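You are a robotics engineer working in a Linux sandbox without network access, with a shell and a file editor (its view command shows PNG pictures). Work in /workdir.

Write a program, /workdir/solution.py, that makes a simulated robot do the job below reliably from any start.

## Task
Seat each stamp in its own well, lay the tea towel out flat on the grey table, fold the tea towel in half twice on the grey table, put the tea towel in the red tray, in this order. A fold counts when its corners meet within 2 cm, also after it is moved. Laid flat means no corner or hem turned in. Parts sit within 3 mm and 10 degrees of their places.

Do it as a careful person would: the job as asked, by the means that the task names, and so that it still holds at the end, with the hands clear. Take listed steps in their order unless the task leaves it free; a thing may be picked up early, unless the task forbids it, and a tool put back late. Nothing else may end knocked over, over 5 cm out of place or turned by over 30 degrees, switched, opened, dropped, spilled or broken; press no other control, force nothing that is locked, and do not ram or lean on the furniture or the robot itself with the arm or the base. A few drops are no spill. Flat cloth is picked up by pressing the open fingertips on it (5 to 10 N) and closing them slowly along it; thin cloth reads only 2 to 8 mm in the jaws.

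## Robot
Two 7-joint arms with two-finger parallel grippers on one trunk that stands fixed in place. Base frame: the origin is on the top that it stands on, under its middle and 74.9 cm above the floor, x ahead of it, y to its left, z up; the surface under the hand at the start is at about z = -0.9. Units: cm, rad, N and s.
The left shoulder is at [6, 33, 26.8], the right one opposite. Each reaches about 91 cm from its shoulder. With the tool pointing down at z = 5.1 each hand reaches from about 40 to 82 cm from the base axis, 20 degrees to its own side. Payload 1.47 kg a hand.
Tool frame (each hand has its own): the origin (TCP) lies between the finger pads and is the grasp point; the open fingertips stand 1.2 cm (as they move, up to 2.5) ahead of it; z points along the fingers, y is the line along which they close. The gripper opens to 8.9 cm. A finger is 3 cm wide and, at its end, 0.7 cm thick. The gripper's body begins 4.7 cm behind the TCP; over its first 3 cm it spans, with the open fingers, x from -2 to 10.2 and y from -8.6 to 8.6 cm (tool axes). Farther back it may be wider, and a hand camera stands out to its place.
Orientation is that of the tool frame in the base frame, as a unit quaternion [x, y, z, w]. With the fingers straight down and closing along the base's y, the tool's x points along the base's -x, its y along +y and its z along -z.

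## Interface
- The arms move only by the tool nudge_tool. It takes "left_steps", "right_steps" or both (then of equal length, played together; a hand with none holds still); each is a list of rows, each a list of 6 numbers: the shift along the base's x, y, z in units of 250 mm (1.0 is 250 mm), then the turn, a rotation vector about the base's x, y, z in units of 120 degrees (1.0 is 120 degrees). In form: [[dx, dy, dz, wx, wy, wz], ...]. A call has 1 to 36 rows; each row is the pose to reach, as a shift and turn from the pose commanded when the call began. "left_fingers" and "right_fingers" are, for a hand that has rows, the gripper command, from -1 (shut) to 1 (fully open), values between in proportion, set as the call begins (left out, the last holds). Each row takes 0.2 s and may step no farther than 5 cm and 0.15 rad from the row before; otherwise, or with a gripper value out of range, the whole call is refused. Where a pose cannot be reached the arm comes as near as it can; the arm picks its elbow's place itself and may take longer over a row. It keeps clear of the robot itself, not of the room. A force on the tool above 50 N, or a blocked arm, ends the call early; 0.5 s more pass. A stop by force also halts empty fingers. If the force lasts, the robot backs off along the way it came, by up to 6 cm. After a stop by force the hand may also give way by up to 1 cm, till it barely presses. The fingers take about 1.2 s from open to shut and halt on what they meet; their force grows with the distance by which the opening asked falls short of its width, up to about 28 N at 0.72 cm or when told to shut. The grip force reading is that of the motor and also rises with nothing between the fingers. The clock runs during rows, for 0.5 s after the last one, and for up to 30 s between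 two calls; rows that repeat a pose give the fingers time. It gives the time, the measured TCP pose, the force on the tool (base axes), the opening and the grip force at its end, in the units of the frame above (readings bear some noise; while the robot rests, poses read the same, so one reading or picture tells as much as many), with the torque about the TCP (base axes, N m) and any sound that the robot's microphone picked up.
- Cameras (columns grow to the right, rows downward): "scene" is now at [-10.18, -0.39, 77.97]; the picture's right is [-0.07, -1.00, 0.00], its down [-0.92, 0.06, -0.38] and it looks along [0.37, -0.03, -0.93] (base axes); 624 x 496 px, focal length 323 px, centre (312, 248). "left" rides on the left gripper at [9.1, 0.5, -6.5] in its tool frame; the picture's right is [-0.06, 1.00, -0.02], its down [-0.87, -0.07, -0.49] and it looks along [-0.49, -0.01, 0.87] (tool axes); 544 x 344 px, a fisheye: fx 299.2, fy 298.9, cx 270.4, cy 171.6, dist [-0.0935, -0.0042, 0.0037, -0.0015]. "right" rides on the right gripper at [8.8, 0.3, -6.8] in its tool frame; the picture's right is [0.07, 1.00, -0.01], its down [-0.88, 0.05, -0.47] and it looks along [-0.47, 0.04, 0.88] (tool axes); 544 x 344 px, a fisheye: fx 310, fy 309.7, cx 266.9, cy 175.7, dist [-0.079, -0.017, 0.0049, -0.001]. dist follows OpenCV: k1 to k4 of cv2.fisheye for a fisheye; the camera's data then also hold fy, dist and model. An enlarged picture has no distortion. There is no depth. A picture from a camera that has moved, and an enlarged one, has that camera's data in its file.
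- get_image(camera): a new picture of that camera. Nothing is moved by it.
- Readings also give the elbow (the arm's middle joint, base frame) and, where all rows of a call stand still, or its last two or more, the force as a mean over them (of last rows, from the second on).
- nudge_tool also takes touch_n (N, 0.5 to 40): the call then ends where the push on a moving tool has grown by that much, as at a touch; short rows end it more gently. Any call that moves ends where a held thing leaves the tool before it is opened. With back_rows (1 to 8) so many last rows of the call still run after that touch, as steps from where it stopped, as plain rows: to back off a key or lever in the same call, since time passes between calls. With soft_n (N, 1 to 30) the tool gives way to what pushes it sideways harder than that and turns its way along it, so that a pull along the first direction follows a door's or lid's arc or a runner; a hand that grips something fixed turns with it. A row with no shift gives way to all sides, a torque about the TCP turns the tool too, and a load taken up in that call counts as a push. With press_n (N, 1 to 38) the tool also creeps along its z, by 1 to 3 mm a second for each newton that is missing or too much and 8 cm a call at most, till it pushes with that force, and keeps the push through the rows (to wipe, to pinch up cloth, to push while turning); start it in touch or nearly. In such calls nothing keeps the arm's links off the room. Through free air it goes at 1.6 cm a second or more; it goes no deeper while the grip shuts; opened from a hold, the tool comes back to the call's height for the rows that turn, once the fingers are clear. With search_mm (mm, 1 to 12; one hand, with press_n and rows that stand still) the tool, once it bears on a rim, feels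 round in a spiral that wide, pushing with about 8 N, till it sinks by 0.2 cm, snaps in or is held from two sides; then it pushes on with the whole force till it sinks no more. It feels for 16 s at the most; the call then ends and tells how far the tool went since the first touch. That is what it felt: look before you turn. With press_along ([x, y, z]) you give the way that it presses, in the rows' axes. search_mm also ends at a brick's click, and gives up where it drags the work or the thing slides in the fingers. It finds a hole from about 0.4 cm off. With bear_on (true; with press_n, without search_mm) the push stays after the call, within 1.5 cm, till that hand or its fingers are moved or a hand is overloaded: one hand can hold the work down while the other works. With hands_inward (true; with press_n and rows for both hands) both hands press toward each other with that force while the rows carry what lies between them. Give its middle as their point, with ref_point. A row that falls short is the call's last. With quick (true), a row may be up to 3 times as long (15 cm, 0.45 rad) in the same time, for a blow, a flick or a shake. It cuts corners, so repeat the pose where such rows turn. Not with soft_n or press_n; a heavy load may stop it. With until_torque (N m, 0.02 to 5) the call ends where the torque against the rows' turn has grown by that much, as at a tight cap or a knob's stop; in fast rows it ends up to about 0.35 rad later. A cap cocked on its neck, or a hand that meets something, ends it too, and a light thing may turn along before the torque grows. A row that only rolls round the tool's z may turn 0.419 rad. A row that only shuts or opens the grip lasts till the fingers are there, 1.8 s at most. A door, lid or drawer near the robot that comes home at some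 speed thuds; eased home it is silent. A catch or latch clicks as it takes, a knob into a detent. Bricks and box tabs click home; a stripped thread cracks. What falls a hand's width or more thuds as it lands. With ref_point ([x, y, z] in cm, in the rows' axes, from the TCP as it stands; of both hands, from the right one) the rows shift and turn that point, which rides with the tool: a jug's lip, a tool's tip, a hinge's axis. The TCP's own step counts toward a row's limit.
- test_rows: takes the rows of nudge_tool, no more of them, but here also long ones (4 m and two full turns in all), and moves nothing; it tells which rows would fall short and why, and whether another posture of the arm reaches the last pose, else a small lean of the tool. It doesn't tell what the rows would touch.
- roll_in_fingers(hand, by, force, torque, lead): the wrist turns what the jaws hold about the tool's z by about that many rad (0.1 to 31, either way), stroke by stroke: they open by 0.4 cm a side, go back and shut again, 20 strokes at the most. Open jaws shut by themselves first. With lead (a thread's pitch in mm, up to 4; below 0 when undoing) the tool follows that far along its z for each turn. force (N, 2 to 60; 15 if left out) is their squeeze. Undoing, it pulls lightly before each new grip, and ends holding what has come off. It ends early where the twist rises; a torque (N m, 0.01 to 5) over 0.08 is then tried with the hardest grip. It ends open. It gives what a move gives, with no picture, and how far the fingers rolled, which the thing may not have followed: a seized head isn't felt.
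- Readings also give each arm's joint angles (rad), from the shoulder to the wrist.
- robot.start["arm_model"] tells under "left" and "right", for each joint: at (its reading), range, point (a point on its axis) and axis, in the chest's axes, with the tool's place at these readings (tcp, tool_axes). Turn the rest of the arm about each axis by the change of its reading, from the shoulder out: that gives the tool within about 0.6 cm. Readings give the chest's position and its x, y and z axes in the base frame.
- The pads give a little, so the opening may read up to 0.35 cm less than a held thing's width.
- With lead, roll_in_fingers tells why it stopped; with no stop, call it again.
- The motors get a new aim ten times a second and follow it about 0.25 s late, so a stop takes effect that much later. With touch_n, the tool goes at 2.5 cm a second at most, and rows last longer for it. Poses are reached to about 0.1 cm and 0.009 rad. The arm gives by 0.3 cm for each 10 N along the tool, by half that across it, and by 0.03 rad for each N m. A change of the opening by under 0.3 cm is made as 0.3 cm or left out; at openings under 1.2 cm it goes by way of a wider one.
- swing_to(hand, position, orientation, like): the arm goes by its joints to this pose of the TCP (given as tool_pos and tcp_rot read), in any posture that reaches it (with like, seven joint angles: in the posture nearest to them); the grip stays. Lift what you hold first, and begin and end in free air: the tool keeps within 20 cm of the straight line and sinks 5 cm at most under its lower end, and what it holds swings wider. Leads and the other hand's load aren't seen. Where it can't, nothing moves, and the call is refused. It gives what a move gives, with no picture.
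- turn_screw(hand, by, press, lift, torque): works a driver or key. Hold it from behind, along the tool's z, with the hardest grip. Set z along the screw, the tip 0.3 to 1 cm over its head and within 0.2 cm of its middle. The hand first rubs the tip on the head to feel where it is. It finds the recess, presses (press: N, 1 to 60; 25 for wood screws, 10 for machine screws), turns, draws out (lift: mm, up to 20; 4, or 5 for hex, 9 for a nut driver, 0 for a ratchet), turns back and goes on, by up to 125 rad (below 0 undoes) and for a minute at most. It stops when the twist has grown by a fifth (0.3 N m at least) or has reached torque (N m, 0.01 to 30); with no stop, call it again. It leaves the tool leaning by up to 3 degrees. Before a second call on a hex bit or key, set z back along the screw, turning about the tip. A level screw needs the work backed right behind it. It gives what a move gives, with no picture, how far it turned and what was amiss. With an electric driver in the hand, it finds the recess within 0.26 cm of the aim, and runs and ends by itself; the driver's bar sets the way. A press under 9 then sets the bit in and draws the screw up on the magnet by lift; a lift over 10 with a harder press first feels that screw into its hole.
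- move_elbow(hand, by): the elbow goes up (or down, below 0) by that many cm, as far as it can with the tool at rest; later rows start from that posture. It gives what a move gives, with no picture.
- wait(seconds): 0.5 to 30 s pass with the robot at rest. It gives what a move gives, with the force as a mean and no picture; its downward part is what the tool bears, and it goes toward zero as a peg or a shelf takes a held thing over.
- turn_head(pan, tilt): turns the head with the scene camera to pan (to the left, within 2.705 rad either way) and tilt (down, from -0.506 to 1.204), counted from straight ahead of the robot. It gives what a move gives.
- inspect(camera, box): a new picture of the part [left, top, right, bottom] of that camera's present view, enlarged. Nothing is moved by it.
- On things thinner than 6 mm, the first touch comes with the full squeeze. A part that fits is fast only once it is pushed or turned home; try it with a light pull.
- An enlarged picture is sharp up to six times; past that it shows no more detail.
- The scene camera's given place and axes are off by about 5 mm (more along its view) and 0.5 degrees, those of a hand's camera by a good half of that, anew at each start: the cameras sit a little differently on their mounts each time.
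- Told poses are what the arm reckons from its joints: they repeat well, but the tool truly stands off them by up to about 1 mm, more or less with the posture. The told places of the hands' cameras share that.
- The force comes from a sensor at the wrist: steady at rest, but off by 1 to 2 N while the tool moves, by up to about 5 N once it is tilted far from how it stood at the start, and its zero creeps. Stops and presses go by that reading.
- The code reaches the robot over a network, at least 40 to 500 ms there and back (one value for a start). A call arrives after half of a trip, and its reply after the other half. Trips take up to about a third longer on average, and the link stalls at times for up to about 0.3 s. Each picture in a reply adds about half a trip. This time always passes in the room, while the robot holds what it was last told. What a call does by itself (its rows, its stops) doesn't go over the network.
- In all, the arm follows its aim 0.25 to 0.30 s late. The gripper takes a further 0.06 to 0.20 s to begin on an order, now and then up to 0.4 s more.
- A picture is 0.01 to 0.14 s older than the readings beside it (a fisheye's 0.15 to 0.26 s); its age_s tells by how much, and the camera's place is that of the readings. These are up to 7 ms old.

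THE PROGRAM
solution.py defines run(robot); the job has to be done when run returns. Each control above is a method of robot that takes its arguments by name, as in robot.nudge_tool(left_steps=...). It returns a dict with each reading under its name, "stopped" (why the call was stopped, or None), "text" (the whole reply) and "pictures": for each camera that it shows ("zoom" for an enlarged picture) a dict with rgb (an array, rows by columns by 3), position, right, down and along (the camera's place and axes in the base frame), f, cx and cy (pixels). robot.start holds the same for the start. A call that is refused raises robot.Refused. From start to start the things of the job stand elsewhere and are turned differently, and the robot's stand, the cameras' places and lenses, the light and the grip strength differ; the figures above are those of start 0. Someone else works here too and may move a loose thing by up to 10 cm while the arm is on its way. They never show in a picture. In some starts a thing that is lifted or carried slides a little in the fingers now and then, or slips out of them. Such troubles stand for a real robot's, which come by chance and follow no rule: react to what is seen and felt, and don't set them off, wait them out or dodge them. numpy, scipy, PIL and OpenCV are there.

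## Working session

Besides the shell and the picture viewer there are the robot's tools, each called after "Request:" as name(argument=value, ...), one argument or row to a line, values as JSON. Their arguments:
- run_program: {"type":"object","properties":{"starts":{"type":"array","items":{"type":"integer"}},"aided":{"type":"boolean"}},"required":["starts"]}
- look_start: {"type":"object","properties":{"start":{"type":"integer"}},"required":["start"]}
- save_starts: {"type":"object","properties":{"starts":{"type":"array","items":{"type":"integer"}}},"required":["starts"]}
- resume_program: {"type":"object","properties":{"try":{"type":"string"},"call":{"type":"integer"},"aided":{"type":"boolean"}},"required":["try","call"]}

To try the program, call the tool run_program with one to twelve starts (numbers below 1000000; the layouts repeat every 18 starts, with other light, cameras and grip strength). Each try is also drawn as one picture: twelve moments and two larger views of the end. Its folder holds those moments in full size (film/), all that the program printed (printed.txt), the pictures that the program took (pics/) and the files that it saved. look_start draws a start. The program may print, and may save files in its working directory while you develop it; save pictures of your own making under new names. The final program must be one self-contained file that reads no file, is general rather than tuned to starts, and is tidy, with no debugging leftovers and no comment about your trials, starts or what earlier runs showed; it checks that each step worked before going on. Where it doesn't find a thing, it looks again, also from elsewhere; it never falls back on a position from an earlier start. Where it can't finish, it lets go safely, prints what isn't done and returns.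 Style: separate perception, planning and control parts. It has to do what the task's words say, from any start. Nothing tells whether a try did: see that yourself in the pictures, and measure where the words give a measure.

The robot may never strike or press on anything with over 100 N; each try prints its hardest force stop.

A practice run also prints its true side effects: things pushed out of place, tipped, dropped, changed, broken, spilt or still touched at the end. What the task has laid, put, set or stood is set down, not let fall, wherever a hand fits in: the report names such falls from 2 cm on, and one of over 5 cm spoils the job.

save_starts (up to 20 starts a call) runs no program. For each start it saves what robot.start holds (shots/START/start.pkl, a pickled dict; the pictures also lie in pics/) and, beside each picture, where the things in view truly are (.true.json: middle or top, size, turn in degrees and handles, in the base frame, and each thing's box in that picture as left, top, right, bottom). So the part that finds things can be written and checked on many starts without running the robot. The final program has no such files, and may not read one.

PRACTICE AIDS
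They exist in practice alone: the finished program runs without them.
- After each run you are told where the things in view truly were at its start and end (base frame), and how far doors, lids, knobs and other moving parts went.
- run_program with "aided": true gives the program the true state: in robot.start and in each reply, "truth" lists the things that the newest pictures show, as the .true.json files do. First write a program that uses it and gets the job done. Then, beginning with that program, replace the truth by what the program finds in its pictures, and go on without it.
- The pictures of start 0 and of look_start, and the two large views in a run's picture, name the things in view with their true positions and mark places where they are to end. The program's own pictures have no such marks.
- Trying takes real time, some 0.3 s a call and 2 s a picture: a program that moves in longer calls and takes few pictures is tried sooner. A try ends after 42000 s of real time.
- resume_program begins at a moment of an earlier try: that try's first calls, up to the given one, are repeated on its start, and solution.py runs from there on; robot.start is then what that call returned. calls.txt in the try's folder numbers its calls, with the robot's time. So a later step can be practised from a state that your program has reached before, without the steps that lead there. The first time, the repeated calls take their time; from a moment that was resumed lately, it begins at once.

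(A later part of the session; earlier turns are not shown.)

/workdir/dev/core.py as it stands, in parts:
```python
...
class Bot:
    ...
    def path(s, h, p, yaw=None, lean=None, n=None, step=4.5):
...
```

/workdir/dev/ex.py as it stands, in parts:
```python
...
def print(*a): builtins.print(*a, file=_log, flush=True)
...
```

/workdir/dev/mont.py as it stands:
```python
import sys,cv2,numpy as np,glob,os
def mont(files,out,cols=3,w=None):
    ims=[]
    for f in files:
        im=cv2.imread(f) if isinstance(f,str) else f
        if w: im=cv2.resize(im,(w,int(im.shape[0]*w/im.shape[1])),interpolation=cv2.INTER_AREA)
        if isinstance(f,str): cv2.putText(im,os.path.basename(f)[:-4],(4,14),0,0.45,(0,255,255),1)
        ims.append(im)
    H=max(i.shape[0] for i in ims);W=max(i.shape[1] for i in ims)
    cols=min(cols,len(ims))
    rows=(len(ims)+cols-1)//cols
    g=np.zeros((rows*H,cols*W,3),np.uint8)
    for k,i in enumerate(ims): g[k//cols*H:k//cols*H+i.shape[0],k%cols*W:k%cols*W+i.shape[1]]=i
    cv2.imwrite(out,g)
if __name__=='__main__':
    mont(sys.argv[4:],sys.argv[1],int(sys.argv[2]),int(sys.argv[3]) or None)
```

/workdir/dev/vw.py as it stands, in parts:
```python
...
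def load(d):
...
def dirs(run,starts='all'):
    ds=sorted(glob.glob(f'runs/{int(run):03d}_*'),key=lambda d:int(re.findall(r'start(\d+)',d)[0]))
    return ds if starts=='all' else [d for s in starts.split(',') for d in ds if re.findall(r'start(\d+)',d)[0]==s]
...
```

```bash
cd /workdir; cat src/b_see.py; cat dev/full.py; cat dev/e23.py; cat dev/b.sh; ls dev
```

```text
# ======================================================================================
# Perception: cameras
# ======================================================================================

class View:
    """A picture with its camera, a pinhole or a fisheye."""

    def __init__(self, picture):
        self.rgb = np.asarray(picture["rgb"])
        self.position = np.array(picture["position"], float)
        self.axes = np.array([picture["right"], picture["down"], picture["along"]], float)
        self.focal = np.array([picture["f"], picture.get("fy", picture["f"])], float)
        self.centre = np.array([picture["cx"], picture["cy"]], float)
        self.dist = picture["dist"] if picture.get("model") == "fisheye" else None

    def corrected(self, error):
        """The same picture from a camera shifted and turned by error, in its own axes."""
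        view = copy(self)
        view.position = self.position + error[:3] @ self.axes
        view.axes = Rotation.from_rotvec(error[3:]).as_matrix() @ self.axes
        return view

    def project(self, points):
        q = (np.asarray(points, float) - self.position) @ self.axes.T
        if self.dist is None:
            return q[..., :2] / np.maximum(q[..., 2:], 1e-3) * self.focal + self.centre
        angle = np.arctan2(norm(q[..., :2]), q[..., 2])
        bent = angle * (1 + sum(k * np.minimum(angle, 1.2) ** (2 * i + 2) for i, k in enumerate(self.dist)))
        return unit(q[..., :2]) * bent[..., None] * self.focal + self.centre

    def shows(self, points, margin=2):
        pixels = self.project(points)
        return ((pixels > margin) & (pixels < np.array(self.rgb.shape[1::-1]) - 1 - margin)).all(-1)

    def slide(self, points, z):
        """Where the lines of sight through the points meet the height z."""
        sight = np.asarray(points, float) - self.position
        return self.position + sight * (z - self.position[2]) / sight[..., 2:]


class Cameras:
    """Takes enlarged pictures of places given in the base frame."""

    def __init__(self, arms):
        self.arms = arms
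        self.whole = {}
        self.errors = {}      # how each camera is off on its mount, once that is measured
        self.greys = {}       # the table's colour as each camera sees it
        for name in ("scene",) + HANDS:
            view = self.whole[name] = View(arms.call("get_image", camera=name)["pictures"][name])
            if name in HANDS:
                view.position = (view.position - arms.position(name)) @ arms.axes(name)
                view.axes = view.axes @ arms.axes(name)

    def look(self, name, centre, reach):
        """A picture of all within reach (one figure, or one each for x and y) of centre."""
        self.arms.call("wait", seconds=0.5)       # pictures lag, so the arm must have settled
        points = centre + at(direction(np.linspace(0, 2 * np.pi, 17)) * reach, 0.0)
        if name in HANDS:
            points = (points - self.arms.position(name)) @ self.arms.axes(name)
        whole = self.whole[name]
        pixels, size = whole.project(points), np.array(whole.rgb.shape[1::-1])
        low = np.clip(pixels.min(0), 0, size - 40)
        high = np.clip(pixels.max(0), low + 40, size)
        box = [int(v) for v in (*low, *high)]
        view = View(self.arms.call("inspect", camera=name, box=box)["pictures"]["zoom"])
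        return view.corrected(self.errors.get(name, np.zeros(6)))

    def plan(self, name, centre, reach, cell):
        """The same as a plan. Wide views renew the table's colour, close ones rely on it."""
        plan = Plan(self.look(name, centre, reach), centre, reach, cell, self.greys.get(name), cell > 0.06)
        self.greys.setdefault(name, plan.grey)
        return plan


class Plan:
    """A picture laid onto a level plane: rows run along x, columns along y.

    yellow and red are colour ratios counted from the table's grey, so that shade and the
    camera's cast drop out.
    """

    def __init__(self, view, centre, reach, cell, grey=None, renew=True):
        self.view, self.cell, self.z = view, cell, centre[2]
        self.low, high = centre[:2] - reach, centre[:2] + reach
        ticks = [np.arange(self.low[i], high[i], cell) for i in (0, 1)]
        self.xy = np.stack(np.meshgrid(*ticks, indexing="ij"), -1)
        points = at(self.xy, self.z)
        pixels = view.project(points).astype(np.float32)
        smooth = cv2.GaussianBlur(view.rgb.astype(np.float32), (0, 0), 0.6)
        self.rgb = cv2.remap(smooth, pixels[..., 0], pixels[..., 1], cv2.INTER_LINEAR)
        self.light = self.rgb.max(-1)
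        self.shown = view.shows(points)
        self.seen = self.shown & (self.light > 45)
        yellow, red = chroma(self.rgb)
        self.grey = self._commonest_grey(yellow, red, grey) if renew or grey is None else grey
        self.yellow, self.red = yellow - self.grey[0], red - self.grey[1]

    def _commonest_grey(self, yellow, red, expected):
        pale = self.seen & (np.abs(yellow) < 0.4) & (np.abs(red) < 0.25) & (self.light < 250)
        if expected is not None:
            pale &= np.abs(yellow - expected[0]) < 0.022
        if pale.sum() < 200:
            return expected or (0.0, 0.0)
        counts, edges = np.histogram(yellow[pale], 160, (-0.4, 0.4))
        peak = edges[ndi.gaussian_filter1d(counts.astype(float), 1).argmax()] + 0.0025
        near = pale & (np.abs(yellow - peak) < 0.015)
        return np.median(yellow[near]), np.median(red[near])

    def sample(self, image, points):
        index = (np.asarray(points)[..., :2] - self.low) / self.cell
        values = ndi.map_coordinates(image.astype(np.float32), index.reshape(-1, 2).T, order=1)
        return values.reshape(index.shape[:-1])

    def grown(self, mask, by):
        """The mask widened by that many cm, or narrowed if below 0."""
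        if by < 0:
            return ~self.grown(~mask, -by)
        away = cv2.distanceTransform((~mask).astype(np.uint8), cv2.DIST_L2, 5)
        return away <= max(1.0, by / self.cell)

    def opened(self, mask, by):
        return self.grown(self.grown(mask, -by), by)

    def closed(self, mask, by):
        return self.grown(self.grown(mask, by), -by)

    def area(self, mask):
        return mask.sum() * self.cell ** 2

    def outline(self, mask, spacing=0.1):
        """The anticlockwise outline of the mask's largest part."""
        contours = cv2.findContours(mask.astype(np.uint8), cv2.RETR_EXTERNAL, cv2.CHAIN_APPROX_NONE)[0]
        line = max(contours, key=cv2.contourArea)[:, 0, ::-1] * self.cell + self.low
        line = ndi.gaussian_filter1d(line, 1.0, axis=0, mode="wrap")
        return resampled(line if cross(line, np.roll(line, -1, 0)).sum() > 0 else line[::-1], spacing)

    def parts(self, mask, least, most=np.inf):
        """The mask's connected parts whose area lies between these bounds."""
        labels = ndi.label(mask)[0]
        areas = np.bincount(labels.ravel()) * self.cell ** 2
        return [labels == i for i in range(1, len(areas)) if least < areas[i] < most]

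    def blurred(self, image, by):
        return cv2.GaussianBlur(image.astype(np.float32), (0, 0), by / self.cell)


def chroma(rgb):
    log = np.log(rgb + 4.0)
    return (log[..., 0] + log[..., 1]) / 2 - log[..., 2], log[..., 0] - log[..., 1]


def resampled(loop, spacing):
    loop = np.vstack([loop, loop[:1]])
    along = np.r_[0, np.cumsum(norm(np.diff(loop, axis=0)))]
    ticks = np.arange(0, along[-1], spacing)
    return np.c_[np.interp(ticks, along, loop[:, 0]), np.interp(ticks, along, loop[:, 1])]


def largest(mask, weight=None):
    labels, count = ndi.label(mask)
    if count == 0:
        return mask
    return labels == 1 + np.argmax(ndi.sum(mask if weight is None else weight, labels, range(1, count + 1)))


def hull(mask):
    if not mask.any():
        return mask
    corners = cv2.convexHull(np.argwhere(mask)[:, ::-1].astype(np.int32))
    return cv2.fillConvexPoly(np.zeros(mask.shape, np.uint8), corners, 1) > 0


class Box(namedtuple("Box", "centre size yaw")):
    """A level rectangle; size[0] is its extent along yaw."""

    @classmethod
    def around(cls, points):
        """The least one around the points, with its yaw within 45 degrees of x."""
        centre, size, degrees = cv2.minAreaRect(np.asarray(points, np.float32))
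        swapped = round(degrees / 90) % 2
        return cls(np.array(centre), np.array(size[::-1] if swapped else size),
                   np.radians(degrees - 90 * round(degrees / 90)))

    def point(self, ahead, left):
        """The point at those fractions (-1 to 1) of the half extents."""
        return self.centre + turned(self.size / 2 * (ahead, left), self.yaw)

    def lengthwise(self, about):
        """The same rectangle, with its yaw along its long side and as near as can be to about."""
        yaw = self.yaw + (np.pi / 2 if self.size[1] > self.size[0] else 0.0)
        return Box(self.centre, np.sort(self.size)[::-1], about + wrap(yaw - about, np.pi))

    def corners(self):
        return np.array([self.point(*f) for f in ((1, 1), (-1, 1), (-1, -1), (1, -1))])

    def depth(self, points):
        """How far the points lie inside."""
        return (self.size / 2 - np.abs(turned(np.asarray(points)[..., :2] - self.centre, -self.yaw))).min(-1)

    def edge(self, ahead):
        """The far (1) or near (-1) edge, with the inside as its positive side."""
        return Line(self.point(ahead, 0), -ahead * direction(self.yaw))


# ======================================================================================
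# Perception: table and tray
# ======================================================================================

TABLE_DEPTH = 79.0
EDGE_ROUNDING = 0.35      # the table's edge lies so far beyond its level top
TRAY_HEIGHT, TRAY_FLOOR = 2.9, 0.4


def bare_table(plan):
    grey = plan.seen & (np.abs(plan.yellow) < 0.03) & (np.abs(plan.red) < 0.04)
    return largest(plan.opened(plan.closed(grey, plan.cell), 0.6))


def find_table(plan):
    """The table's top, from its far edge and its ends."""
    bare = bare_table(plan)
    rim = plan.xy[bare & (np.cumsum(bare[::-1], 0)[::-1] == 1)]
    yaws = np.arange(-0.3, 0.3, 0.002)
    depths = direction(yaws) @ rim.T
    middles = np.median(depths, 1)
    best = np.exp(-((depths - middles[:, None]) / 0.4) ** 2).sum(1).argmax()
    right, left = np.percentile(turned(plan.xy[bare], -yaws[best])[:, 1], (0.1, 99.9))
    centre = turned((middles[best] - TABLE_DEPTH / 2, (left + right) / 2), yaws[best])
    return Box(centre, np.array([TABLE_DEPTH, left - right]), yaws[best])


def with_edge_of(table, seen):
    """The table, moved so that its far edge lies where a closer picture shows it."""
    if np.abs(table.edge(1).distance(seen.corners()[[0, 3]])).max() > 3:
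        return table
    aside = turned(table.centre - seen.centre, -seen.yaw)[1]
    return Box(seen.centre + turned((EDGE_ROUNDING, aside), seen.yaw), table.size, seen.yaw)


def tray_mask(plan):
    broad = plan.opened(plan.red > 0.45, 3.0)
    return plan.grown(broad, 1.6) & (plan.red > 0.3)


def find_tray(plan):
    """The outline of the tray, empty or loaded, or None: where both its floor and its rim can be."""
    for red in (largest(tray_mask(plan)), hull(largest(plan.red > 0.4))):
        red &= plan.sample(red, plan.view.slide(at(plan.xy, plan.z + TRAY_HEIGHT), plan.z)) > 0.5
        box = Box.around(plan.xy[red]) if plan.area(red) > 450 else None
        if box and 19.5 < box.size.min() < 28 and 25 < box.size.max() < 34:
            return box
    return None


def load_of(tray, plan):
    """The outline of what lies in the tray, or None."""
    pale = largest(plan.opened(plan.closed((tray.depth(plan.xy) > 0) & plan.seen & (plan.red < 0.3), 0.4), 1.5))
    return Box.around(plan.xy[pale]).lengthwise(tray.yaw) if plan.area(pale) > 50 else None

# ---- logs for whole runs
def _sb(self, *a):
    Exception.__init__(self, *a); log("SETBACK", *a, [f.name for f in traceback.extract_stack()[-5:-1] if f.name != "g"])
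Setback.__init__ = _sb
def wrap_log(cls, name, after=None, before=None):
    f = getattr(cls, name)
    def g(self, *a, **k):
        _S["tag"] = name
        if before: before(self, *a)
        r = f(self, *a, **k)
        if after: after(self, r, *a)
        return r
    setattr(cls, name, g)
def aided(): return bool(_S["truth"])
def spread(s, tag):
    if not aided(): return log(tag)
    s.arms.call("get_image", camera="scene"); t = thing("tea towel"); C = np.array(t["own_corners"])
    log(tag, "d03 d12 d01 d32", [float(norm(C[i] - C[j]).round(1)) for i, j in ((0, 3), (1, 2), (0, 1), (3, 2))], "all", norm(C - C[:, None]).max().round(1), t["lies_open"], "C", C.tolist(), "yaw", round(s.bench.table.yaw, 3), "z", round(s.bench.z, 2))
def jaws(s, hands, tag, reach=8, ahead=2.0):
    _S["tag"] = tag
    if aided():
        for h in hands: s.cameras.look(h, s.arms.position(h) + ahead * s.arms.axes(h)[:, 2], reach)
def hands_log(s, hands): return [(h[0], (s.arms.position(h) + TIP * s.arms.axes(h)[:, 2]).round(2).tolist(), s.arms.opening(h), s.arms.squeeze(h)) for h in hands]
wrap_log(Bench, "get_to_know", lambda s, r: log("TABLE", round(s.z, 2), s.table))
wrap_log(Stamps, "_pick", lambda s, r, shape, *a: log("PICK", shape.name, s._held_face(r).centre, s.arms.opening("right")))
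wrap_log(Stamps, "_seat", lambda s, r, hold, well, *a: log("SEAT", r, s._held_face(hold).centre - well.centre))
def save_state(b):
    with open("state.pkl", "wb") as f: pickle.dump((tuple(b.table), tuple(b.board), b.z, b.cameras.errors, b.cameras.greys), f)
wrap_log(Stamps, "run", lambda s, r: log("STAMPS DONE"))
wrap_log(Stamps, "_measure_holder", lambda s, r: save_state(s.bench))
wrap_log(Towel, "look", lambda s, r, *a: log("LOOK", round(cv2.contourArea(r[0].astype(np.float32))), [(c.tip.round(1).tolist(), round(float(c.score), 2), c.hand[0]) for c in r[1] if c.score > 0.5]))
wrap_log(Towel, "measure", lambda s, r: log("SHEET", r.corners.astype(float).round(1).tolist(), "sides", r.sides, "skew", round(r.skew, 2), "gaps", r.gaps, "dent", round(r.dent, 2)))
wrap_log(Towel, "pinch", lambda s, r, hands: log("PINCH", r, hands_log(s, hands)))
wrap_log(Spreading, "_stretch", lambda s, r, *a: log("SPAN", round(r, 1)))
wrap_log(Spreading, "_iron", lambda s, r, sheet, c: log("BRUSH", c))
wrap_log(Spreading, "run", lambda s, r, *a: spread(s, "FLAT"))
wrap_log(Tray, "find", lambda s, r: log("TRAY", r.centre, r.size, round(np.degrees(r.yaw), 1), s.load and (s.load.centre - r.centre, s.load.size)))
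wrap_log(Tray, "put_back", lambda s, r: spread(s, "HOME"))
wrap_log(Folding, "_scoop", lambda s, r, *a: (log("SCOOP", hands_log(s, HANDS)), spread(s, "scooped"), _S.get("pics") and jaws(s, HANDS, "scooped")), lambda s, sc: log("LEAN", round(sc.lean, 2)))
def seen_log(s, r, stage, expected, end):
    yaw = s.bench.table.yaw
    if len(r) < 2: log("HOVER failed", end, list(r))
    C = np.array(thing("tea towel")["own_corners"])[:, :2] if aided() else np.zeros((0, 2))
    log("SEEN", end, [(turned(r[h] - expected[h], -yaw).round(1).tolist(), [turned(c - r[h], -yaw).round(1).tolist() for c in C if norm(c - r[h]) < 5]) for h in r])
wrap_log(Folding, "_corners_seen", seen_log)
wrap_log(Folding, "_release", lambda s, r, *a: (spread(s, "released"), jaws(s, HANDS, "released", 8, 7)), lambda s, *a: (log("FEET", hands_log(s, HANDS)), spread(s, "placed"), jaws(s, HANDS, "placed")))
wrap_log(Folding, "_brush_off", lambda s, r, *a: (spread(s, "released"), jaws(s, HANDS, "released", 8, 7)), lambda s, *a: (log("FEET", hands_log(s, HANDS)), spread(s, "placed")))
if hasattr(Folding, "_lay_lip"): wrap_log(Folding, "_lay_lip", lambda s, r, *a: spread(s, "laid"))
wrap_log(Folding, "first_fold", lambda s, r, *a: spread(s, "FOLD1"))
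wrap_log(Folding, "second_fold", lambda s, r, *a: spread(s, "FOLD2"))
wrap_log(Folding, "_load", None, lambda s: spread(s, "LOADED"))
_run0 = run
def run(robot):
    try: _run0(robot); log("END")
    except Exception as e: log("END", repr(e), traceback.format_exc()[-700:])
# whole job, fewer rounds
_sr = Spreading.run
def _sr2(self, k):
    if k >= 4: raise RuntimeError("enough")
    return _sr(self, k)
Spreading.run = _sr2
cd /workdir; cat src/*.py dev/dbg.py "$@" > solution.py && python3 dev/names.py solution.py; date
b.sh
cloth.py
cn.py
core.py
dbg.py
dl.py
dm.py
ds.py
e1.py
e10.py
e11.py
e12.py
e13.py
e14.py
e15.py
e16.py
e17.py
e2.py
e20.py
e21.py
e22.py
e23.py
e3.py
e4.py
e5.py
e6.py
e7.py
e8.py
e8lib.py
e9.py
ed.py
ex.py
f2.py
fake.py
fit.py
full.py
i_towel_025.py.bak
ik.py
lib.py
mk.py
mont.py
mv.py
names.py
ov.py
rel.py
rp.py
sl.sh
st.py
state.py
t1.py
t10.py
t11.py
t12.py
t13.py
t14.py
t15.py
t16.py
t17.py
t18.py
t19.py
t2.py
t20.py
t21.py
t22.py
t23.py
t24.py
t25.py
t26.py
t27.py
t28.py
t3.py
t4.py
t5.py
t6.py
t7.py
t8.py
t9.py
tab.py
trace.py
vw.py
```

```bash
cd /workdir; cat dev/dbg.py; cat dev/lib.py; cat dev/vw.py; cat dev/t21.py; cat dev/sl.sh; for s in 44 50 39; do echo == $s; cut -c1-170 runs/039_start$s/log.txt | head -50; done
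```

```text
# ---- dev wrappers
import builtins, pickle, traceback, time as _time
_log = open("log.txt", "a")
np.set_printoptions(precision=2, suppress=True, linewidth=200)
_S = dict(n=0, truth={}, t=0, views=[], tag="")
def log(*a): builtins.print(f"[{_S['n']} t={_S['t']:.0f}]", *a, file=_log, flush=True)
def _keep(r):
    for t in r.get("truth") or []: _S["truth"][(t["name"], "top" in t)] = t
def thing(name, top=None):
    T = _S["truth"]
    return T.get((name, bool(top))) or T.get((name, not top))
_call0 = Arms.call
def _call(self, name, **k):
    if _S["n"] == 0: _keep(self.robot.start)
    before = {a: b for a, b in self.readings.items() if a.startswith(("left", "right"))}
    r = _call0(self, name, **k)
    if "left_tool_pos" in r:
        with open("moves.pkl", "ab") as f: pickle.dump(dict(n=_S["n"] + 1, name=name, args=k, before=before, after={a: b for a, b in r.items() if a.startswith(("left", "right", "t", "stopped")) and a != "truth"}), f)
    _S["n"] += 1; _keep(r); _S["t"] = r.get("t", _S["t"])
    if r.get("stopped") and "touch_n" not in k: log("  STOP", r["stopped"])
    if name == "inspect":
        p = dict(r["pictures"]["zoom"]); p["rgb"] = cv2.imencode(".png", np.asarray(p["rgb"]))[1]
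        st = [f.name for f in traceback.extract_stack()[-7:-2]]
        p.update(n=_S["n"], cam=k["camera"], truth={a[0]: b for a, b in _S["truth"].items()}, stack=st, tag=_S["tag"],
                 readings={a: b for a, b in self.readings.items() if a.startswith(("left", "right"))})
        with open("views.pkl", "ab") as f: pickle.dump(p, f)
    return r
Arms.call = _call
_move0 = Arms.move
def _move(self, routes, *a, **k):
    s = _move0(self, routes, *a, **k)
    if not s and "press_n" not in k:
        for h, r in routes.items():
            g = r if isinstance(r, Pose) else r[-1]
            if norm(self.position(h) - g.position) > 0.6 or (g.yaw is not None and abs(wrap(self.yaw(h) - g.yaw)) > 0.1):
                log("  SHORT", h, np.array(g.position), g.yaw, "at", self.position(h), round(self.yaw(h), 2), traceback.extract_stack()[-2].name, traceback.extract_stack()[-3].name)
    return s
Arms.move = _move
def towel_log(tag):
    t = thing("tea towel")
    if t: log(tag, "TRUE", t["own_corners"], t["lies_open"], t["top_z"])
_init0 = Arms.__init__
def _init(self, robot):
    if "arm_model" not in robot.start:
        r = dict(robot.wait(seconds=0.5)); r["arm_model"] = {'left': {'at': [0.65747, 0.05568, 0.19268, 1.67936, -0.0096, 1.40621, -2.29179], 'range': [[-3.05433, 3.05433], [-2.02458, 2.05949], [-3.05433, 3.05433], [-0.05236, 3.15905], [-3.05433, 3.05433], [-1.65806, 3.10669], [-3.05433, 3.05433]], 'point': [[6.0, 33.0, 0.0], [6.0, 33.0, 0.0], [7.29, 32.0, 29.26], [10.75, 28.06, 28.97], [33.91, 1.74, 31.05], [33.91, 1.74, 31.05], [38.91, -3.99, 21.36]], 'axis': [[0.0, 0.0, -1.0], [0.6111, 0.7916, 0.0], [-0.0441, 0.0341, -0.9984], [0.7511, 0.6601, -0.0107], [-0.65, 0.7423, 0.1626], [0.7522, 0.6589, -0.0012], [0.0001, 0.0017, 1.0]], 'slides': [False, False, False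, False, False, False, False], 'tcp': [38.91, -4.01, 6.38], 'tool_axes': [[-1.0, 0.0016, 0.0001], [0.0016, 1.0, -0.0017], [-0.0001, -0.0017, -1.0]]}, 'right': {'at': [-1.01508, -0.46391, 0.53756, 2.215, 0.23824, 1.33954, 2.56092], 'range': [[-3.05433, 3.05433], [-2.02458, 2.05949], [-3.05433, 3.05433], [-0.05236, 3.15905], [-3.05433, 3.05433], [-1.65806, 3.10669], [-3.05433, 3.05433]], 'point': [[6.0, -33.0, 0.0], [6.0, -33.0, 0.0], [-0.92, -21.86, 26.21], [3.49, -23.87, 28.22], [33.81, -41.58, 27.69], [33.81, -41.58, 27.69], [40.16, -45.75, 17.99]], 'axis': [[0.0, 0.0, 1.0], [0.8495, 0.5276, 0.0], [-0.2361, 0.3802, 0.8943], [0.4881, 0.8422, -0.2291], [0.8137, -0.5341, -0.2296], [0.5488, 0.8359, 0.0005], [-0.0001, 0.0007, -1.0]], 'slides': [False, False, False, False, False, False, False], 'tcp': [40.16, -45.74, 3.01], 'tool_axes': [[-1.0, 0.0002, 0.0001], [0.0002, 1.0, 0.0007], [-0.0001, 0.0007, -1.0]]}}
        robot.start.update(r)
    _init0(self, robot)
Arms.__init__ = _init

NAMES=dict(star='yellow star stamp',triangle='green triangle stamp',round='red round stamp',square='blue square stamp',hexagon='teal hexagon stamp',heart='pink heart stamp')
def _sb(self, *a):
    Exception.__init__(self, *a); log("SETBACK", *a, [f.name for f in traceback.extract_stack()[-4:-1]])
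Setback.__init__ = _sb
import sys,glob,pickle,re
sys.path.insert(0,'/workdir/dev')
from mont import mont
for _f in sorted(glob.glob('/workdir/src/*.py')): exec(compile(open(_f).read(),_f,'exec'))
np.set_printoptions(precision=2,suppress=True,linewidth=200)
S7=[0,1,2,3,4,6,7,9,11,13,14,15]
def d7(s):
    D=pickle.load(open(f'/workdir/runs/007_start{s}/data.pkl','rb')); T={}
    for t in D['truth']: T.setdefault(t['name'],t)
    return D['views'],T
NAMES=dict(star='yellow star stamp',triangle='green triangle stamp',round='red round stamp',square='blue square stamp',hexagon='teal hexagon stamp',heart='pink heart stamp')
"""vw.py RUN starts(comma|all) regex(on 'n cam tag stack') cols width [pick e.g. -1 or 0:3]"""
import sys,glob,re,pickle,cv2,numpy as np
sys.path.insert(0,'dev')
from mont import mont
def load(d):
    out=[]
    try:
        with open(d+'/views.pkl','rb') as f:
            while True:
                try: out.append(pickle.load(f))
                except EOFError: break
    except FileNotFoundError: pass
    return out
def dec(p):
    p=dict(p);p['rgb']=cv2.imdecode(p['rgb'],1);return p
def dirs(run,starts='all'):
    ds=sorted(glob.glob(f'runs/{int(run):03d}_*'),key=lambda d:int(re.findall(r'start(\d+)',d)[0]))
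    return ds if starts=='all' else [d for s in starts.split(',') for d in ds if re.findall(r'start(\d+)',d)[0]==s]
def key(p): return f"{p['n']} {p['cam']} {p['tag']} {' '.join(p['stack'])}"
if __name__=='__main__':
    ims=[]
    for d in dirs(sys.argv[1],sys.argv[2]):
        V=[p for p in load(d) if re.search(sys.argv[3],key(p))]
        if len(sys.argv)>6:
            s=sys.argv[6]; V=V[slice(*[int(x) if x else None for x in s.split(':')])] if ':' in s else V[int(s):][:1]
        for p in V:
            im=dec(p)['rgb'][...,::-1];w=int(sys.argv[5]);im=cv2.resize(im,(w,im.shape[0]*w//im.shape[1]),interpolation=cv2.INTER_AREA)
            cv2.putText(im,f"s{d.split('start')[1]} {p['n']} {p['cam'][0]} {p['tag']}",(3,12),0,0.42,(255,0,255),1);ims.append(im)
    print(len(ims));mont(ims,'out/m.png',int(sys.argv[4]))
"""t21.py run:start:n,... cols width : chosen views with true corners"""
import sys; sys.path.insert(0,'dev')
from lib import *
import vw
ims=[]; w=int(sys.argv[3])
for item in sys.argv[1].split(','):
    r,s,n=item.split(':'); d=vw.dirs(r,s)[0]
    p=[p for p in vw.load(d) if p['n']<=int(n)][-1]
    v=View(vw.dec(p)); im=v.rgb[...,::-1]; k=w/im.shape[1]
    im=cv2.resize(im,(w,int(im.shape[0]*k)),interpolation=cv2.INTER_AREA)
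    t=p['truth'].get('tea towel')
    if t:
        for i,q in enumerate(v.project(np.array(t['own_corners']))*k):
            if np.abs(q).max()<3000:
                q=tuple(int(a) for a in q); cv2.circle(im,q,2,(0,0,0),-1); cv2.putText(im,str(i),(q[0]+3,q[1]-3),0,0.45,(0,0,0),1)
    cv2.putText(im,f"{r} s{s} {p['n']} {p['cam'][0]} {p['tag']}",(3,12),0,0.42,(255,0,255),1);ims.append(im)
mont(ims,'out/m.png',int(sys.argv[2]))
# sl.sh RUN starts...: short logs
r=$1; shift
for s in "$@"; do echo "== $s"; grep -h "${PAT:-SPAN\|SETBACK\|SHEET\|END\|FLAT\|FOLD\|LOADED\|HOME\|DONE\|HOVER\|BRUSH}" runs/$(printf %03d $r)_start$s/log.txt | sed 's/SHEET \[\[.*\]\] sides/S/; s/ C \[\[.*//; s/ d03 d12 d01 d32//; s/ t=[0-9]*//; s/; the commanded pose is now the measured one//; s/\(\.[0-9]\)[0-9]*/\1/g; s/  */ /g' | cut -c1-150; done
== 44
[14 t=20] TABLE -0.22 Box(centre=array([22.04, -1.05]), size=array([ 79.  , 134.76]), yaw=np.float64(-0.04999999999999977))
[50 t=69] PICK triangle [ 50.22 -37.19   2.06] 1.68
[52 t=76] SEAT True [ 0.07 -0.06  0.8 ]
[73 t=103] PICK round [ 40.67 -50.21   2.  ] 1.68
[75 t=109] SEAT True [ 0.01 -0.04  0.72]
[96 t=134] PICK star [ 45.52 -36.7    2.12] 1.68
[99 t=143]   STOP stopped in row 2 (right hand): it sank and bears again, or is held from two sides; the commanded pose is now the measured one
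[99 t=143] SEAT True [-0.11  0.08  0.87]
[126 t=186] PICK hexagon [ 52.91 -41.33   2.16] 1.68
[129 t=209] SEAT True [0.04 0.05 0.76]
[163 t=258] PICK heart [ 42.76 -42.45   2.09] 1.68
[166 t=280] SEAT True [-0.06 -0.08  0.47]
[195 t=322] PICK square [ 52.77 -48.67   2.12] 1.65
[198 t=346] SEAT True [-0.    0.04  0.63]
[224 t=390] PICK star [ 28.91 -46.35   3.1 ] 1.68
[249 t=425] PICK star [ 44.57 -43.06   2.  ] 1.65
[252 t=449] SEAT True [ 0.05 -0.13  0.4 ]
[278 t=490] PICK star [ 28.79 -46.53   3.26] 1.65
[303 t=525] PICK star [ 44.68 -43.15   1.98] 1.65
[306 t=550] SEAT True [-0.01 -0.14  0.4 ]
[332 t=592] PICK star [ 28.8  -46.68   3.34] 1.65
[348 t=616] SETBACK not seated: star ['run', 'work', 'run']
[349 t=616] HOME d03 d12 d01 d32 [13.5, 16.5, 12.5, 13.3] all 24.7 0.21 C [[22.3, -14.1, -0.1], [34.6, -16.2, 0.0], [44.3, -2.9, -0.1], [31.0, -3.8, 0.0]] yaw -0.05 z -0.
[350 t=618] END
== 50
[14 t=20] TABLE -0.55 Box(centre=array([19.95, -1.69]), size=array([ 79.  , 132.13]), yaw=np.float64(0.06000000000000033))
[53 t=76] PICK triangle [ 57.2  -30.53   1.09] 1.48
[56 t=101] SEAT True [-0.42 -0.18  0.08]
[79 t=129] PICK star [ 52.13 -43.46   1.15] 1.48
[82 t=153] SEAT True [-0.03  0.42  0.21]
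[108 t=193] PICK round [ 46.89 -36.16   1.05] 1.44
[111 t=202]   STOP stopped in row 2 (right hand): it sank and bears again, or is held from two sides; the commanded pose is now the measured one
[111 t=202] SEAT True [-0.16 -0.05  0.15]
[150 t=262] PICK hexagon [ 44.42 -25.57   0.79] 1.44
[153 t=270]   STOP stopped in row 2 (right hand): it sank and bears again, or is held from two sides; the commanded pose is now the measured one
[153 t=270] SEAT True [-0.14 -0.06  0.18]
[181 t=320] PICK heart [ 59.21 -43.35   0.32] 1.48
[184 t=330] SEAT True [-0.03 -0.05  0.56]
[223 t=385] PICK square [ 44.28 -45.5    1.08] 1.44
[226 t=403] SEAT True [-1.   -0.41  0.16]
[228 t=406]   SHORT right [ 36.92 -41.93   8.64] None at [ 36.51 -41.68   8.27] -0.05 shift _let_go
[258 t=446] SETBACK the stamp has moved ['run', '_pick']
[293 t=504] SETBACK the stamp has moved ['run', '_pick']
[316 t=544] SETBACK the stamp has moved ['run', '_pick']
[351 t=599] SETBACK the stamp has moved ['run', '_pick']
[374 t=639] SETBACK the stamp has moved ['run', '_pick']
[409 t=692] SETBACK not seated: star ['run', 'work', 'run']
[410 t=692] HOME d03 d12 d01 d32 [8.9, 17.3, 12.9, 17.3] all 25.3 0.21 C [[24.2, -10.5, -0.4], [37.0, -12.1, -0.4], [45.7, 2.8, -0.4], [30.7, -5.2, 2.7]] yaw 0.06 z -0.55
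[412 t=701] END
== 39
[14 t=20] TABLE -0.2 Box(centre=array([18.21, -2.25]), size=array([ 79.  , 135.81]), yaw=np.float64(0.030000000000000304))
[50 t=73] PICK triangle [ 44.94 -36.81   1.73] 1.6
[52 t=80] SEAT True [ 0.03 -0.03  0.21]
[73 t=109] PICK round [ 42.41 -50.38   1.55] 1.6
[74 t=112]   STOP stopped in row 15 (right hand): the held thing left the tool; the commanded pose is now the measured one
[74 t=112] SETBACK stopped in row 15 (right hand): the held thing left the tool; the commanded pose is now the measured one ['_seat', '_carry', '_move', 'move']
[113 t=169] PICK star [ 42.07 -31.61   1.83] 1.6
[115 t=175] SEAT True [-0.06  0.02  0.65]
[158 t=238] PICK hexagon [ 51.87 -30.4    1.76] 1.6
[160 t=245] SEAT True [-0.02  0.04  0.62]
[204 t=308] PICK square [ 41.52 -45.66   1.75] 1.6
[206 t=314] SEAT True [-0.03  0.02  0.59]
[249 t=377] PICK heart [ 49.06 -47.46   1.8 ] 1.6
[251 t=384] SEAT True [0.01 0.01 0.61]
[284 t=431] SETBACK not seated: round ['run', 'work', 'run']
[285 t=431] HOME d03 d12 d01 d32 [12.9, 13.9, 15.7, 13.9] all 24.3 0.26 C [[25.7, -9.8, -0.1], [41.3, -8.3, -0.1], [44.9, 5.1, -0.1], [31.4, 1.8, 0.3]] yaw 0.03 z -0.2
[287 t=437] END
```

```bash
cd /workdir; python3 - <<'E'
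import sys; sys.path.insert(0,'dev')
import vw
for s in ('44','50'):
    V=vw.load(vw.dirs(39,s)[0])
    print(s,[ (p['n'],p['stack'][-4][:8]) for p in V][:60])
E
python3 dev/t21.py 39:50:20,39:50:24,39:50:27,39:50:48,39:50:250,39:50:258,39:44:210,39:44:213,39:44:220 3 520
```

```text
44 [(7, 'g'), (9, 'g'), (11, 'g'), (17, '_measure'), (20, 'g'), (23, 'g'), (26, 'g'), (29, 'g'), (32, 'g'), (35, 'g'), (38, '_survey'), (41, 'run'), (44, 'g'), (47, 'run'), (58, '_survey'), (61, 'run'), (64, 'run'), (67, 'g'), (70, 'run'), (81, '_survey'), (84, 'run'), (87, 'run'), (90, 'g'), (93, 'run'), (105, '_survey'), (108, 'run'), (111, 'run'), (114, 'run'), (117, 'run'), (120, 'g'), (123, 'run'), (134, '_survey'), (137, '_survey'), (140, '_survey'), (143, 'run'), (146, 'run'), (150, 'run'), (154, 'run'), (157, 'g'), (160, 'run'), (171, '_survey'), (174, 'run'), (177, 'run'), (181, 'run'), (185, 'run'), (188, 'g'), (192, 'run'), (203, '_survey'), (206, 'run'), (209, 'run'), (212, 'run'), (215, 'run'), (218, 'g'), (221, 'run'), (231, '_survey'), (234, '_survey'), (237, '_survey'), (240, 'run'), (243, 'g'), (246, 'run')]
50 [(7, 'g'), (9, 'g'), (11, 'g'), (17, '_measure'), (20, 'g'), (23, 'g'), (26, 'g'), (29, 'g'), (32, 'g'), (35, 'g'), (38, '_survey'), (41, '_survey'), (44, 'run'), (47, 'g'), (50, 'run'), (61, '_survey'), (64, '_survey'), (67, 'run'), (70, 'run'), (73, 'g'), (76, 'run'), (87, '_survey'), (90, 'run'), (93, 'run'), (96, 'run'), (99, 'run'), (102, 'g'), (105, 'run'), (117, '_survey'), (120, '_survey'), (123, '_survey'), (126, '_survey'), (129, '_survey'), (132, 'run'), (135, 'run'), (138, 'run'), (141, 'run'), (144, 'g'), (147, 'run'), (159, '_survey'), (162, 'run'), (165, 'run'), (168, 'run'), (171, 'run'), (175, 'g'), (178, 'run'), (190, '_survey'), (193, '_survey'),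 (196, '_survey'), (199, '_survey'), (202, '_survey'), (205, 'run'), (208, 'run'), (211, 'run'), (214, 'run'), (217, 'g'), (220, 'run'), (231, '_survey'), (234, '_survey'), (237, '_survey')]
```

View /workdir/out/m.png

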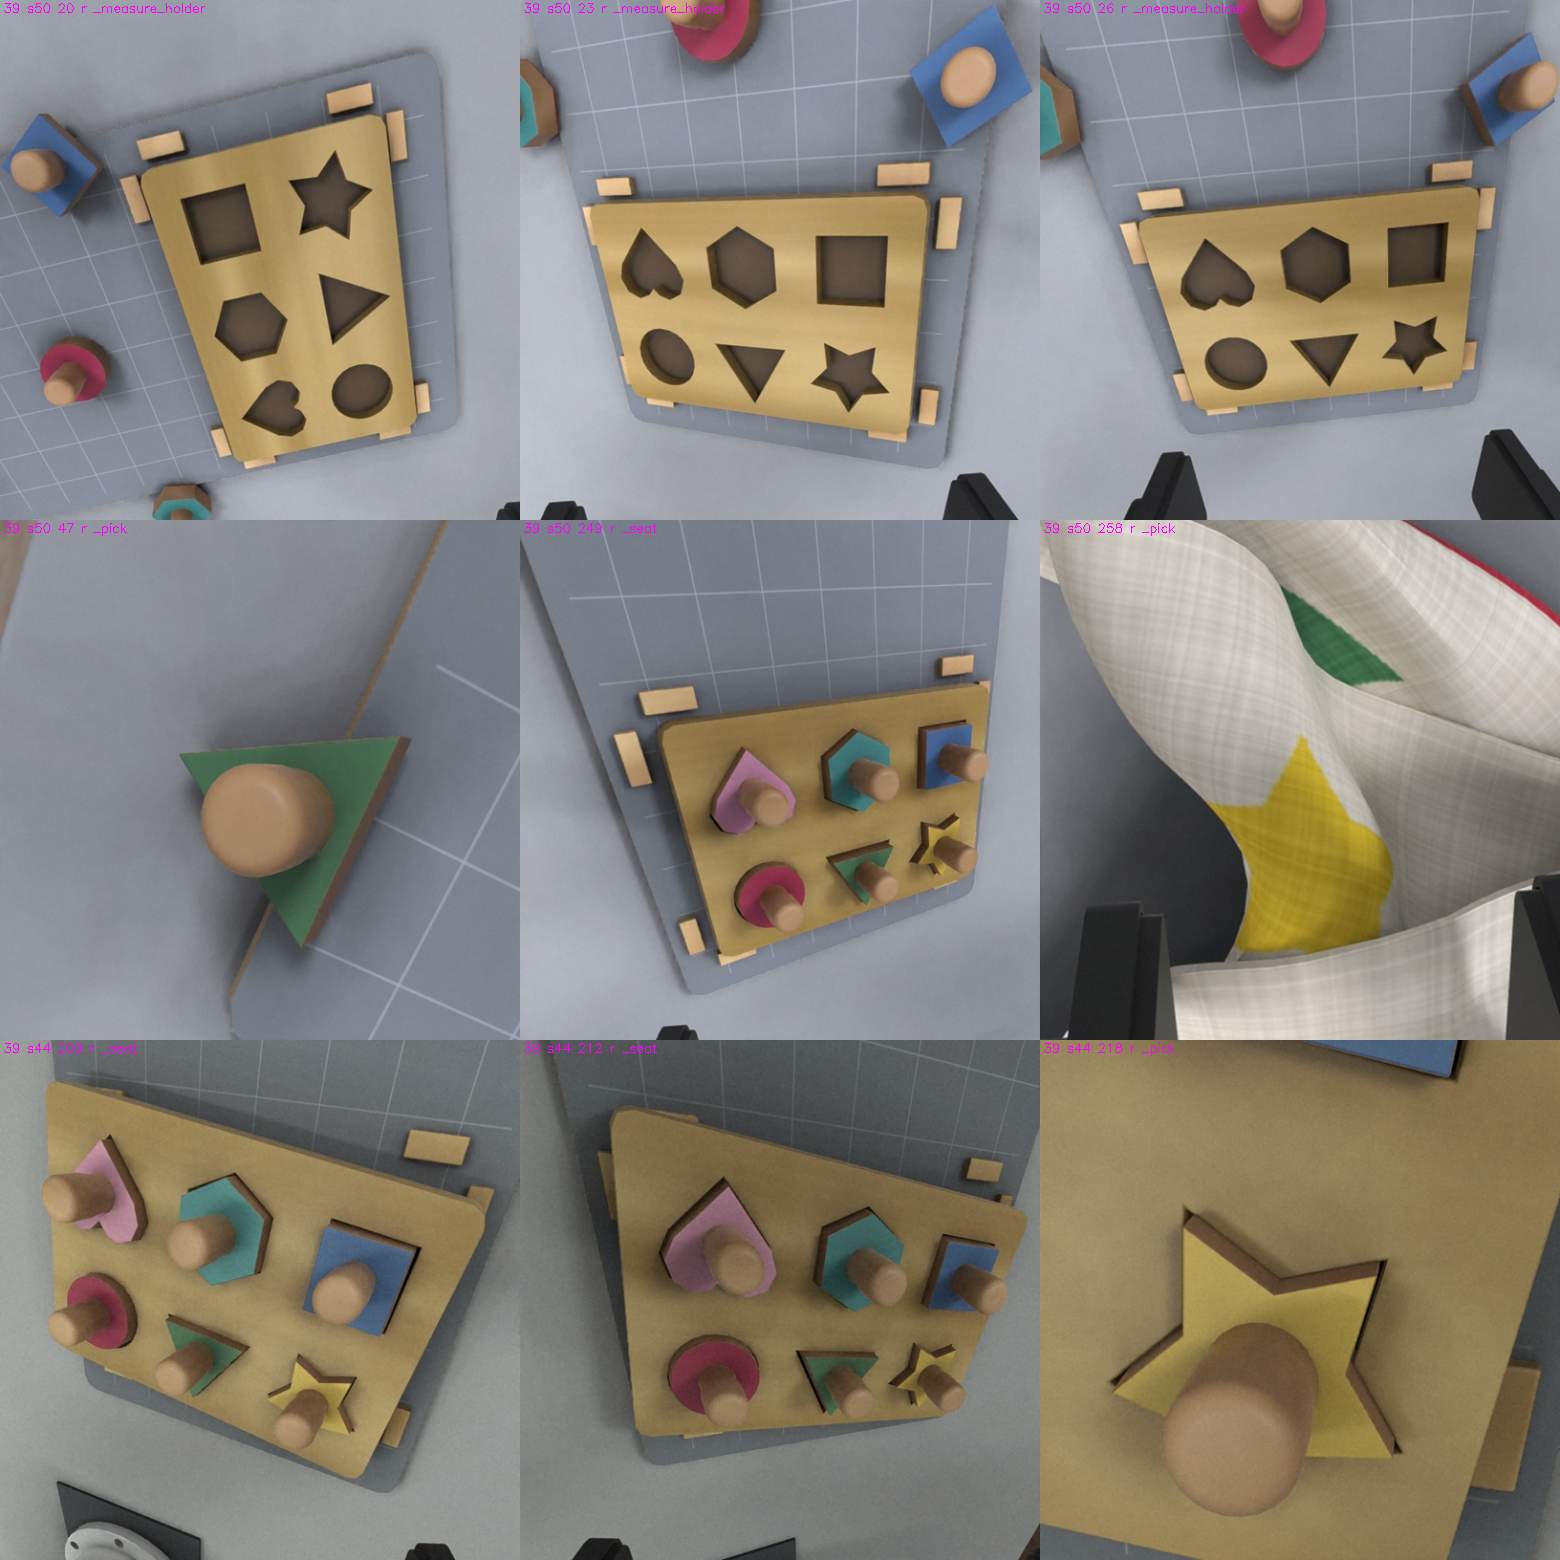

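```bash
cd /workdir; python3 - <<'E'
import sys; sys.path.insert(0,'dev')
import vw,pickle
for s in ('44','50','39'):
    d=vw.dirs(39,s)[0]
    V=vw.load(d)
    print(s,pickle.load(open(d+'/state.pkl','rb'))[3])
    if s=='44': print([k for k in V[5]['truth']]); print([v for k,v in V[5]['truth'].items() if 'holder' in k or 'board' in k or 'round' in k])
    last=None
    for p in V:
        t=[ (k,v.get('top') or v.get('middle'),v.get('turn_deg',v.get('turn'))) for k,v in p['truth'].items() if 'holder' in k or 'board' in k or 'mat' in k]
        if t!=last: print(p['n'],t)
        last=t
E
grep -n "STOP\|SETB" runs/039_start39/log.txt | head -3; cat runs/039_start39/printed.txt | tail -20; ls runs/039_start39
```

```text
44 {'right': array([-8.49036973e-02,  1.29732738e-01,  5.12996797e-01, -5.01761864e-03,
       -5.29371072e-03,  2.25247235e-04])}
['yellow star stamp', 'green triangle stamp', 'red round stamp', 'blue square stamp', 'teal hexagon stamp', 'pink heart stamp', 'tea towel', 'grey table', 'red tray', 'wooden stamp holder', 'grey project board', 'dauber']
[{'name': 'red round stamp', 'centre': [40.7, -50.2, 2.4], 'size': [3.7, 3.7, 4.0], 'yaw': 71.0, 'tilt': 0, 'foot_top_z': [0.4, 4.4]}, {'name': 'wooden stamp holder', 'centre': [32.5, -41.5, 1.5], 'size': [17.8, 12.2, 1.5], 'yaw': 87.0, 'tilt': 0, 'foot_top_z': [0.8, 2.3]}, {'name': 'grey project board', 'centre': [39.6, -41.9, 0.3], 'size': [19.4, 31.7, 1.0], 'yaw': 87.0, 'tilt': 0, 'foot_top_z': [-0.2, 0.8]}]
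7 [('wooden stamp holder', None, None), ('grey project board', None, None)]
50 {'right': array([-0.13749689,  0.11016611, -0.45479112,  0.00623371, -0.00143514,
        0.00053966])}
7 [('wooden stamp holder', None, None), ('grey project board', None, None)]
39 {'right': array([ 8.08420553e-05, -2.56152852e-01,  6.15476236e-02,  1.50390873e-03,
        2.66087213e-03, -1.32135750e-03])}
7 [('grey project board', None, None), ('wooden stamp holder', None, None)]
5:[74 t=112]   STOP stopped in row 15 (right hand): the held thing left the tool; the commanded pose is now the measured one
6:[74 t=112] SETBACK stopped in row 15 (right hand): the held thing left the tool; the commanded pose is now the measured one ['_seat', '_carry', '_move', 'move']
15:[284 t=431] SETBACK not seated: round ['run', 'work', 'run']
Gave up: not seated: round.
Not done: seat the stamps, lay the towel out flat, fold it once, fold it again, put it in the tray.
calls.txt
film
film.png
log.txt
moves.pkl
pics
printed.txt
solution.py
state.pkl
views.pkl
```

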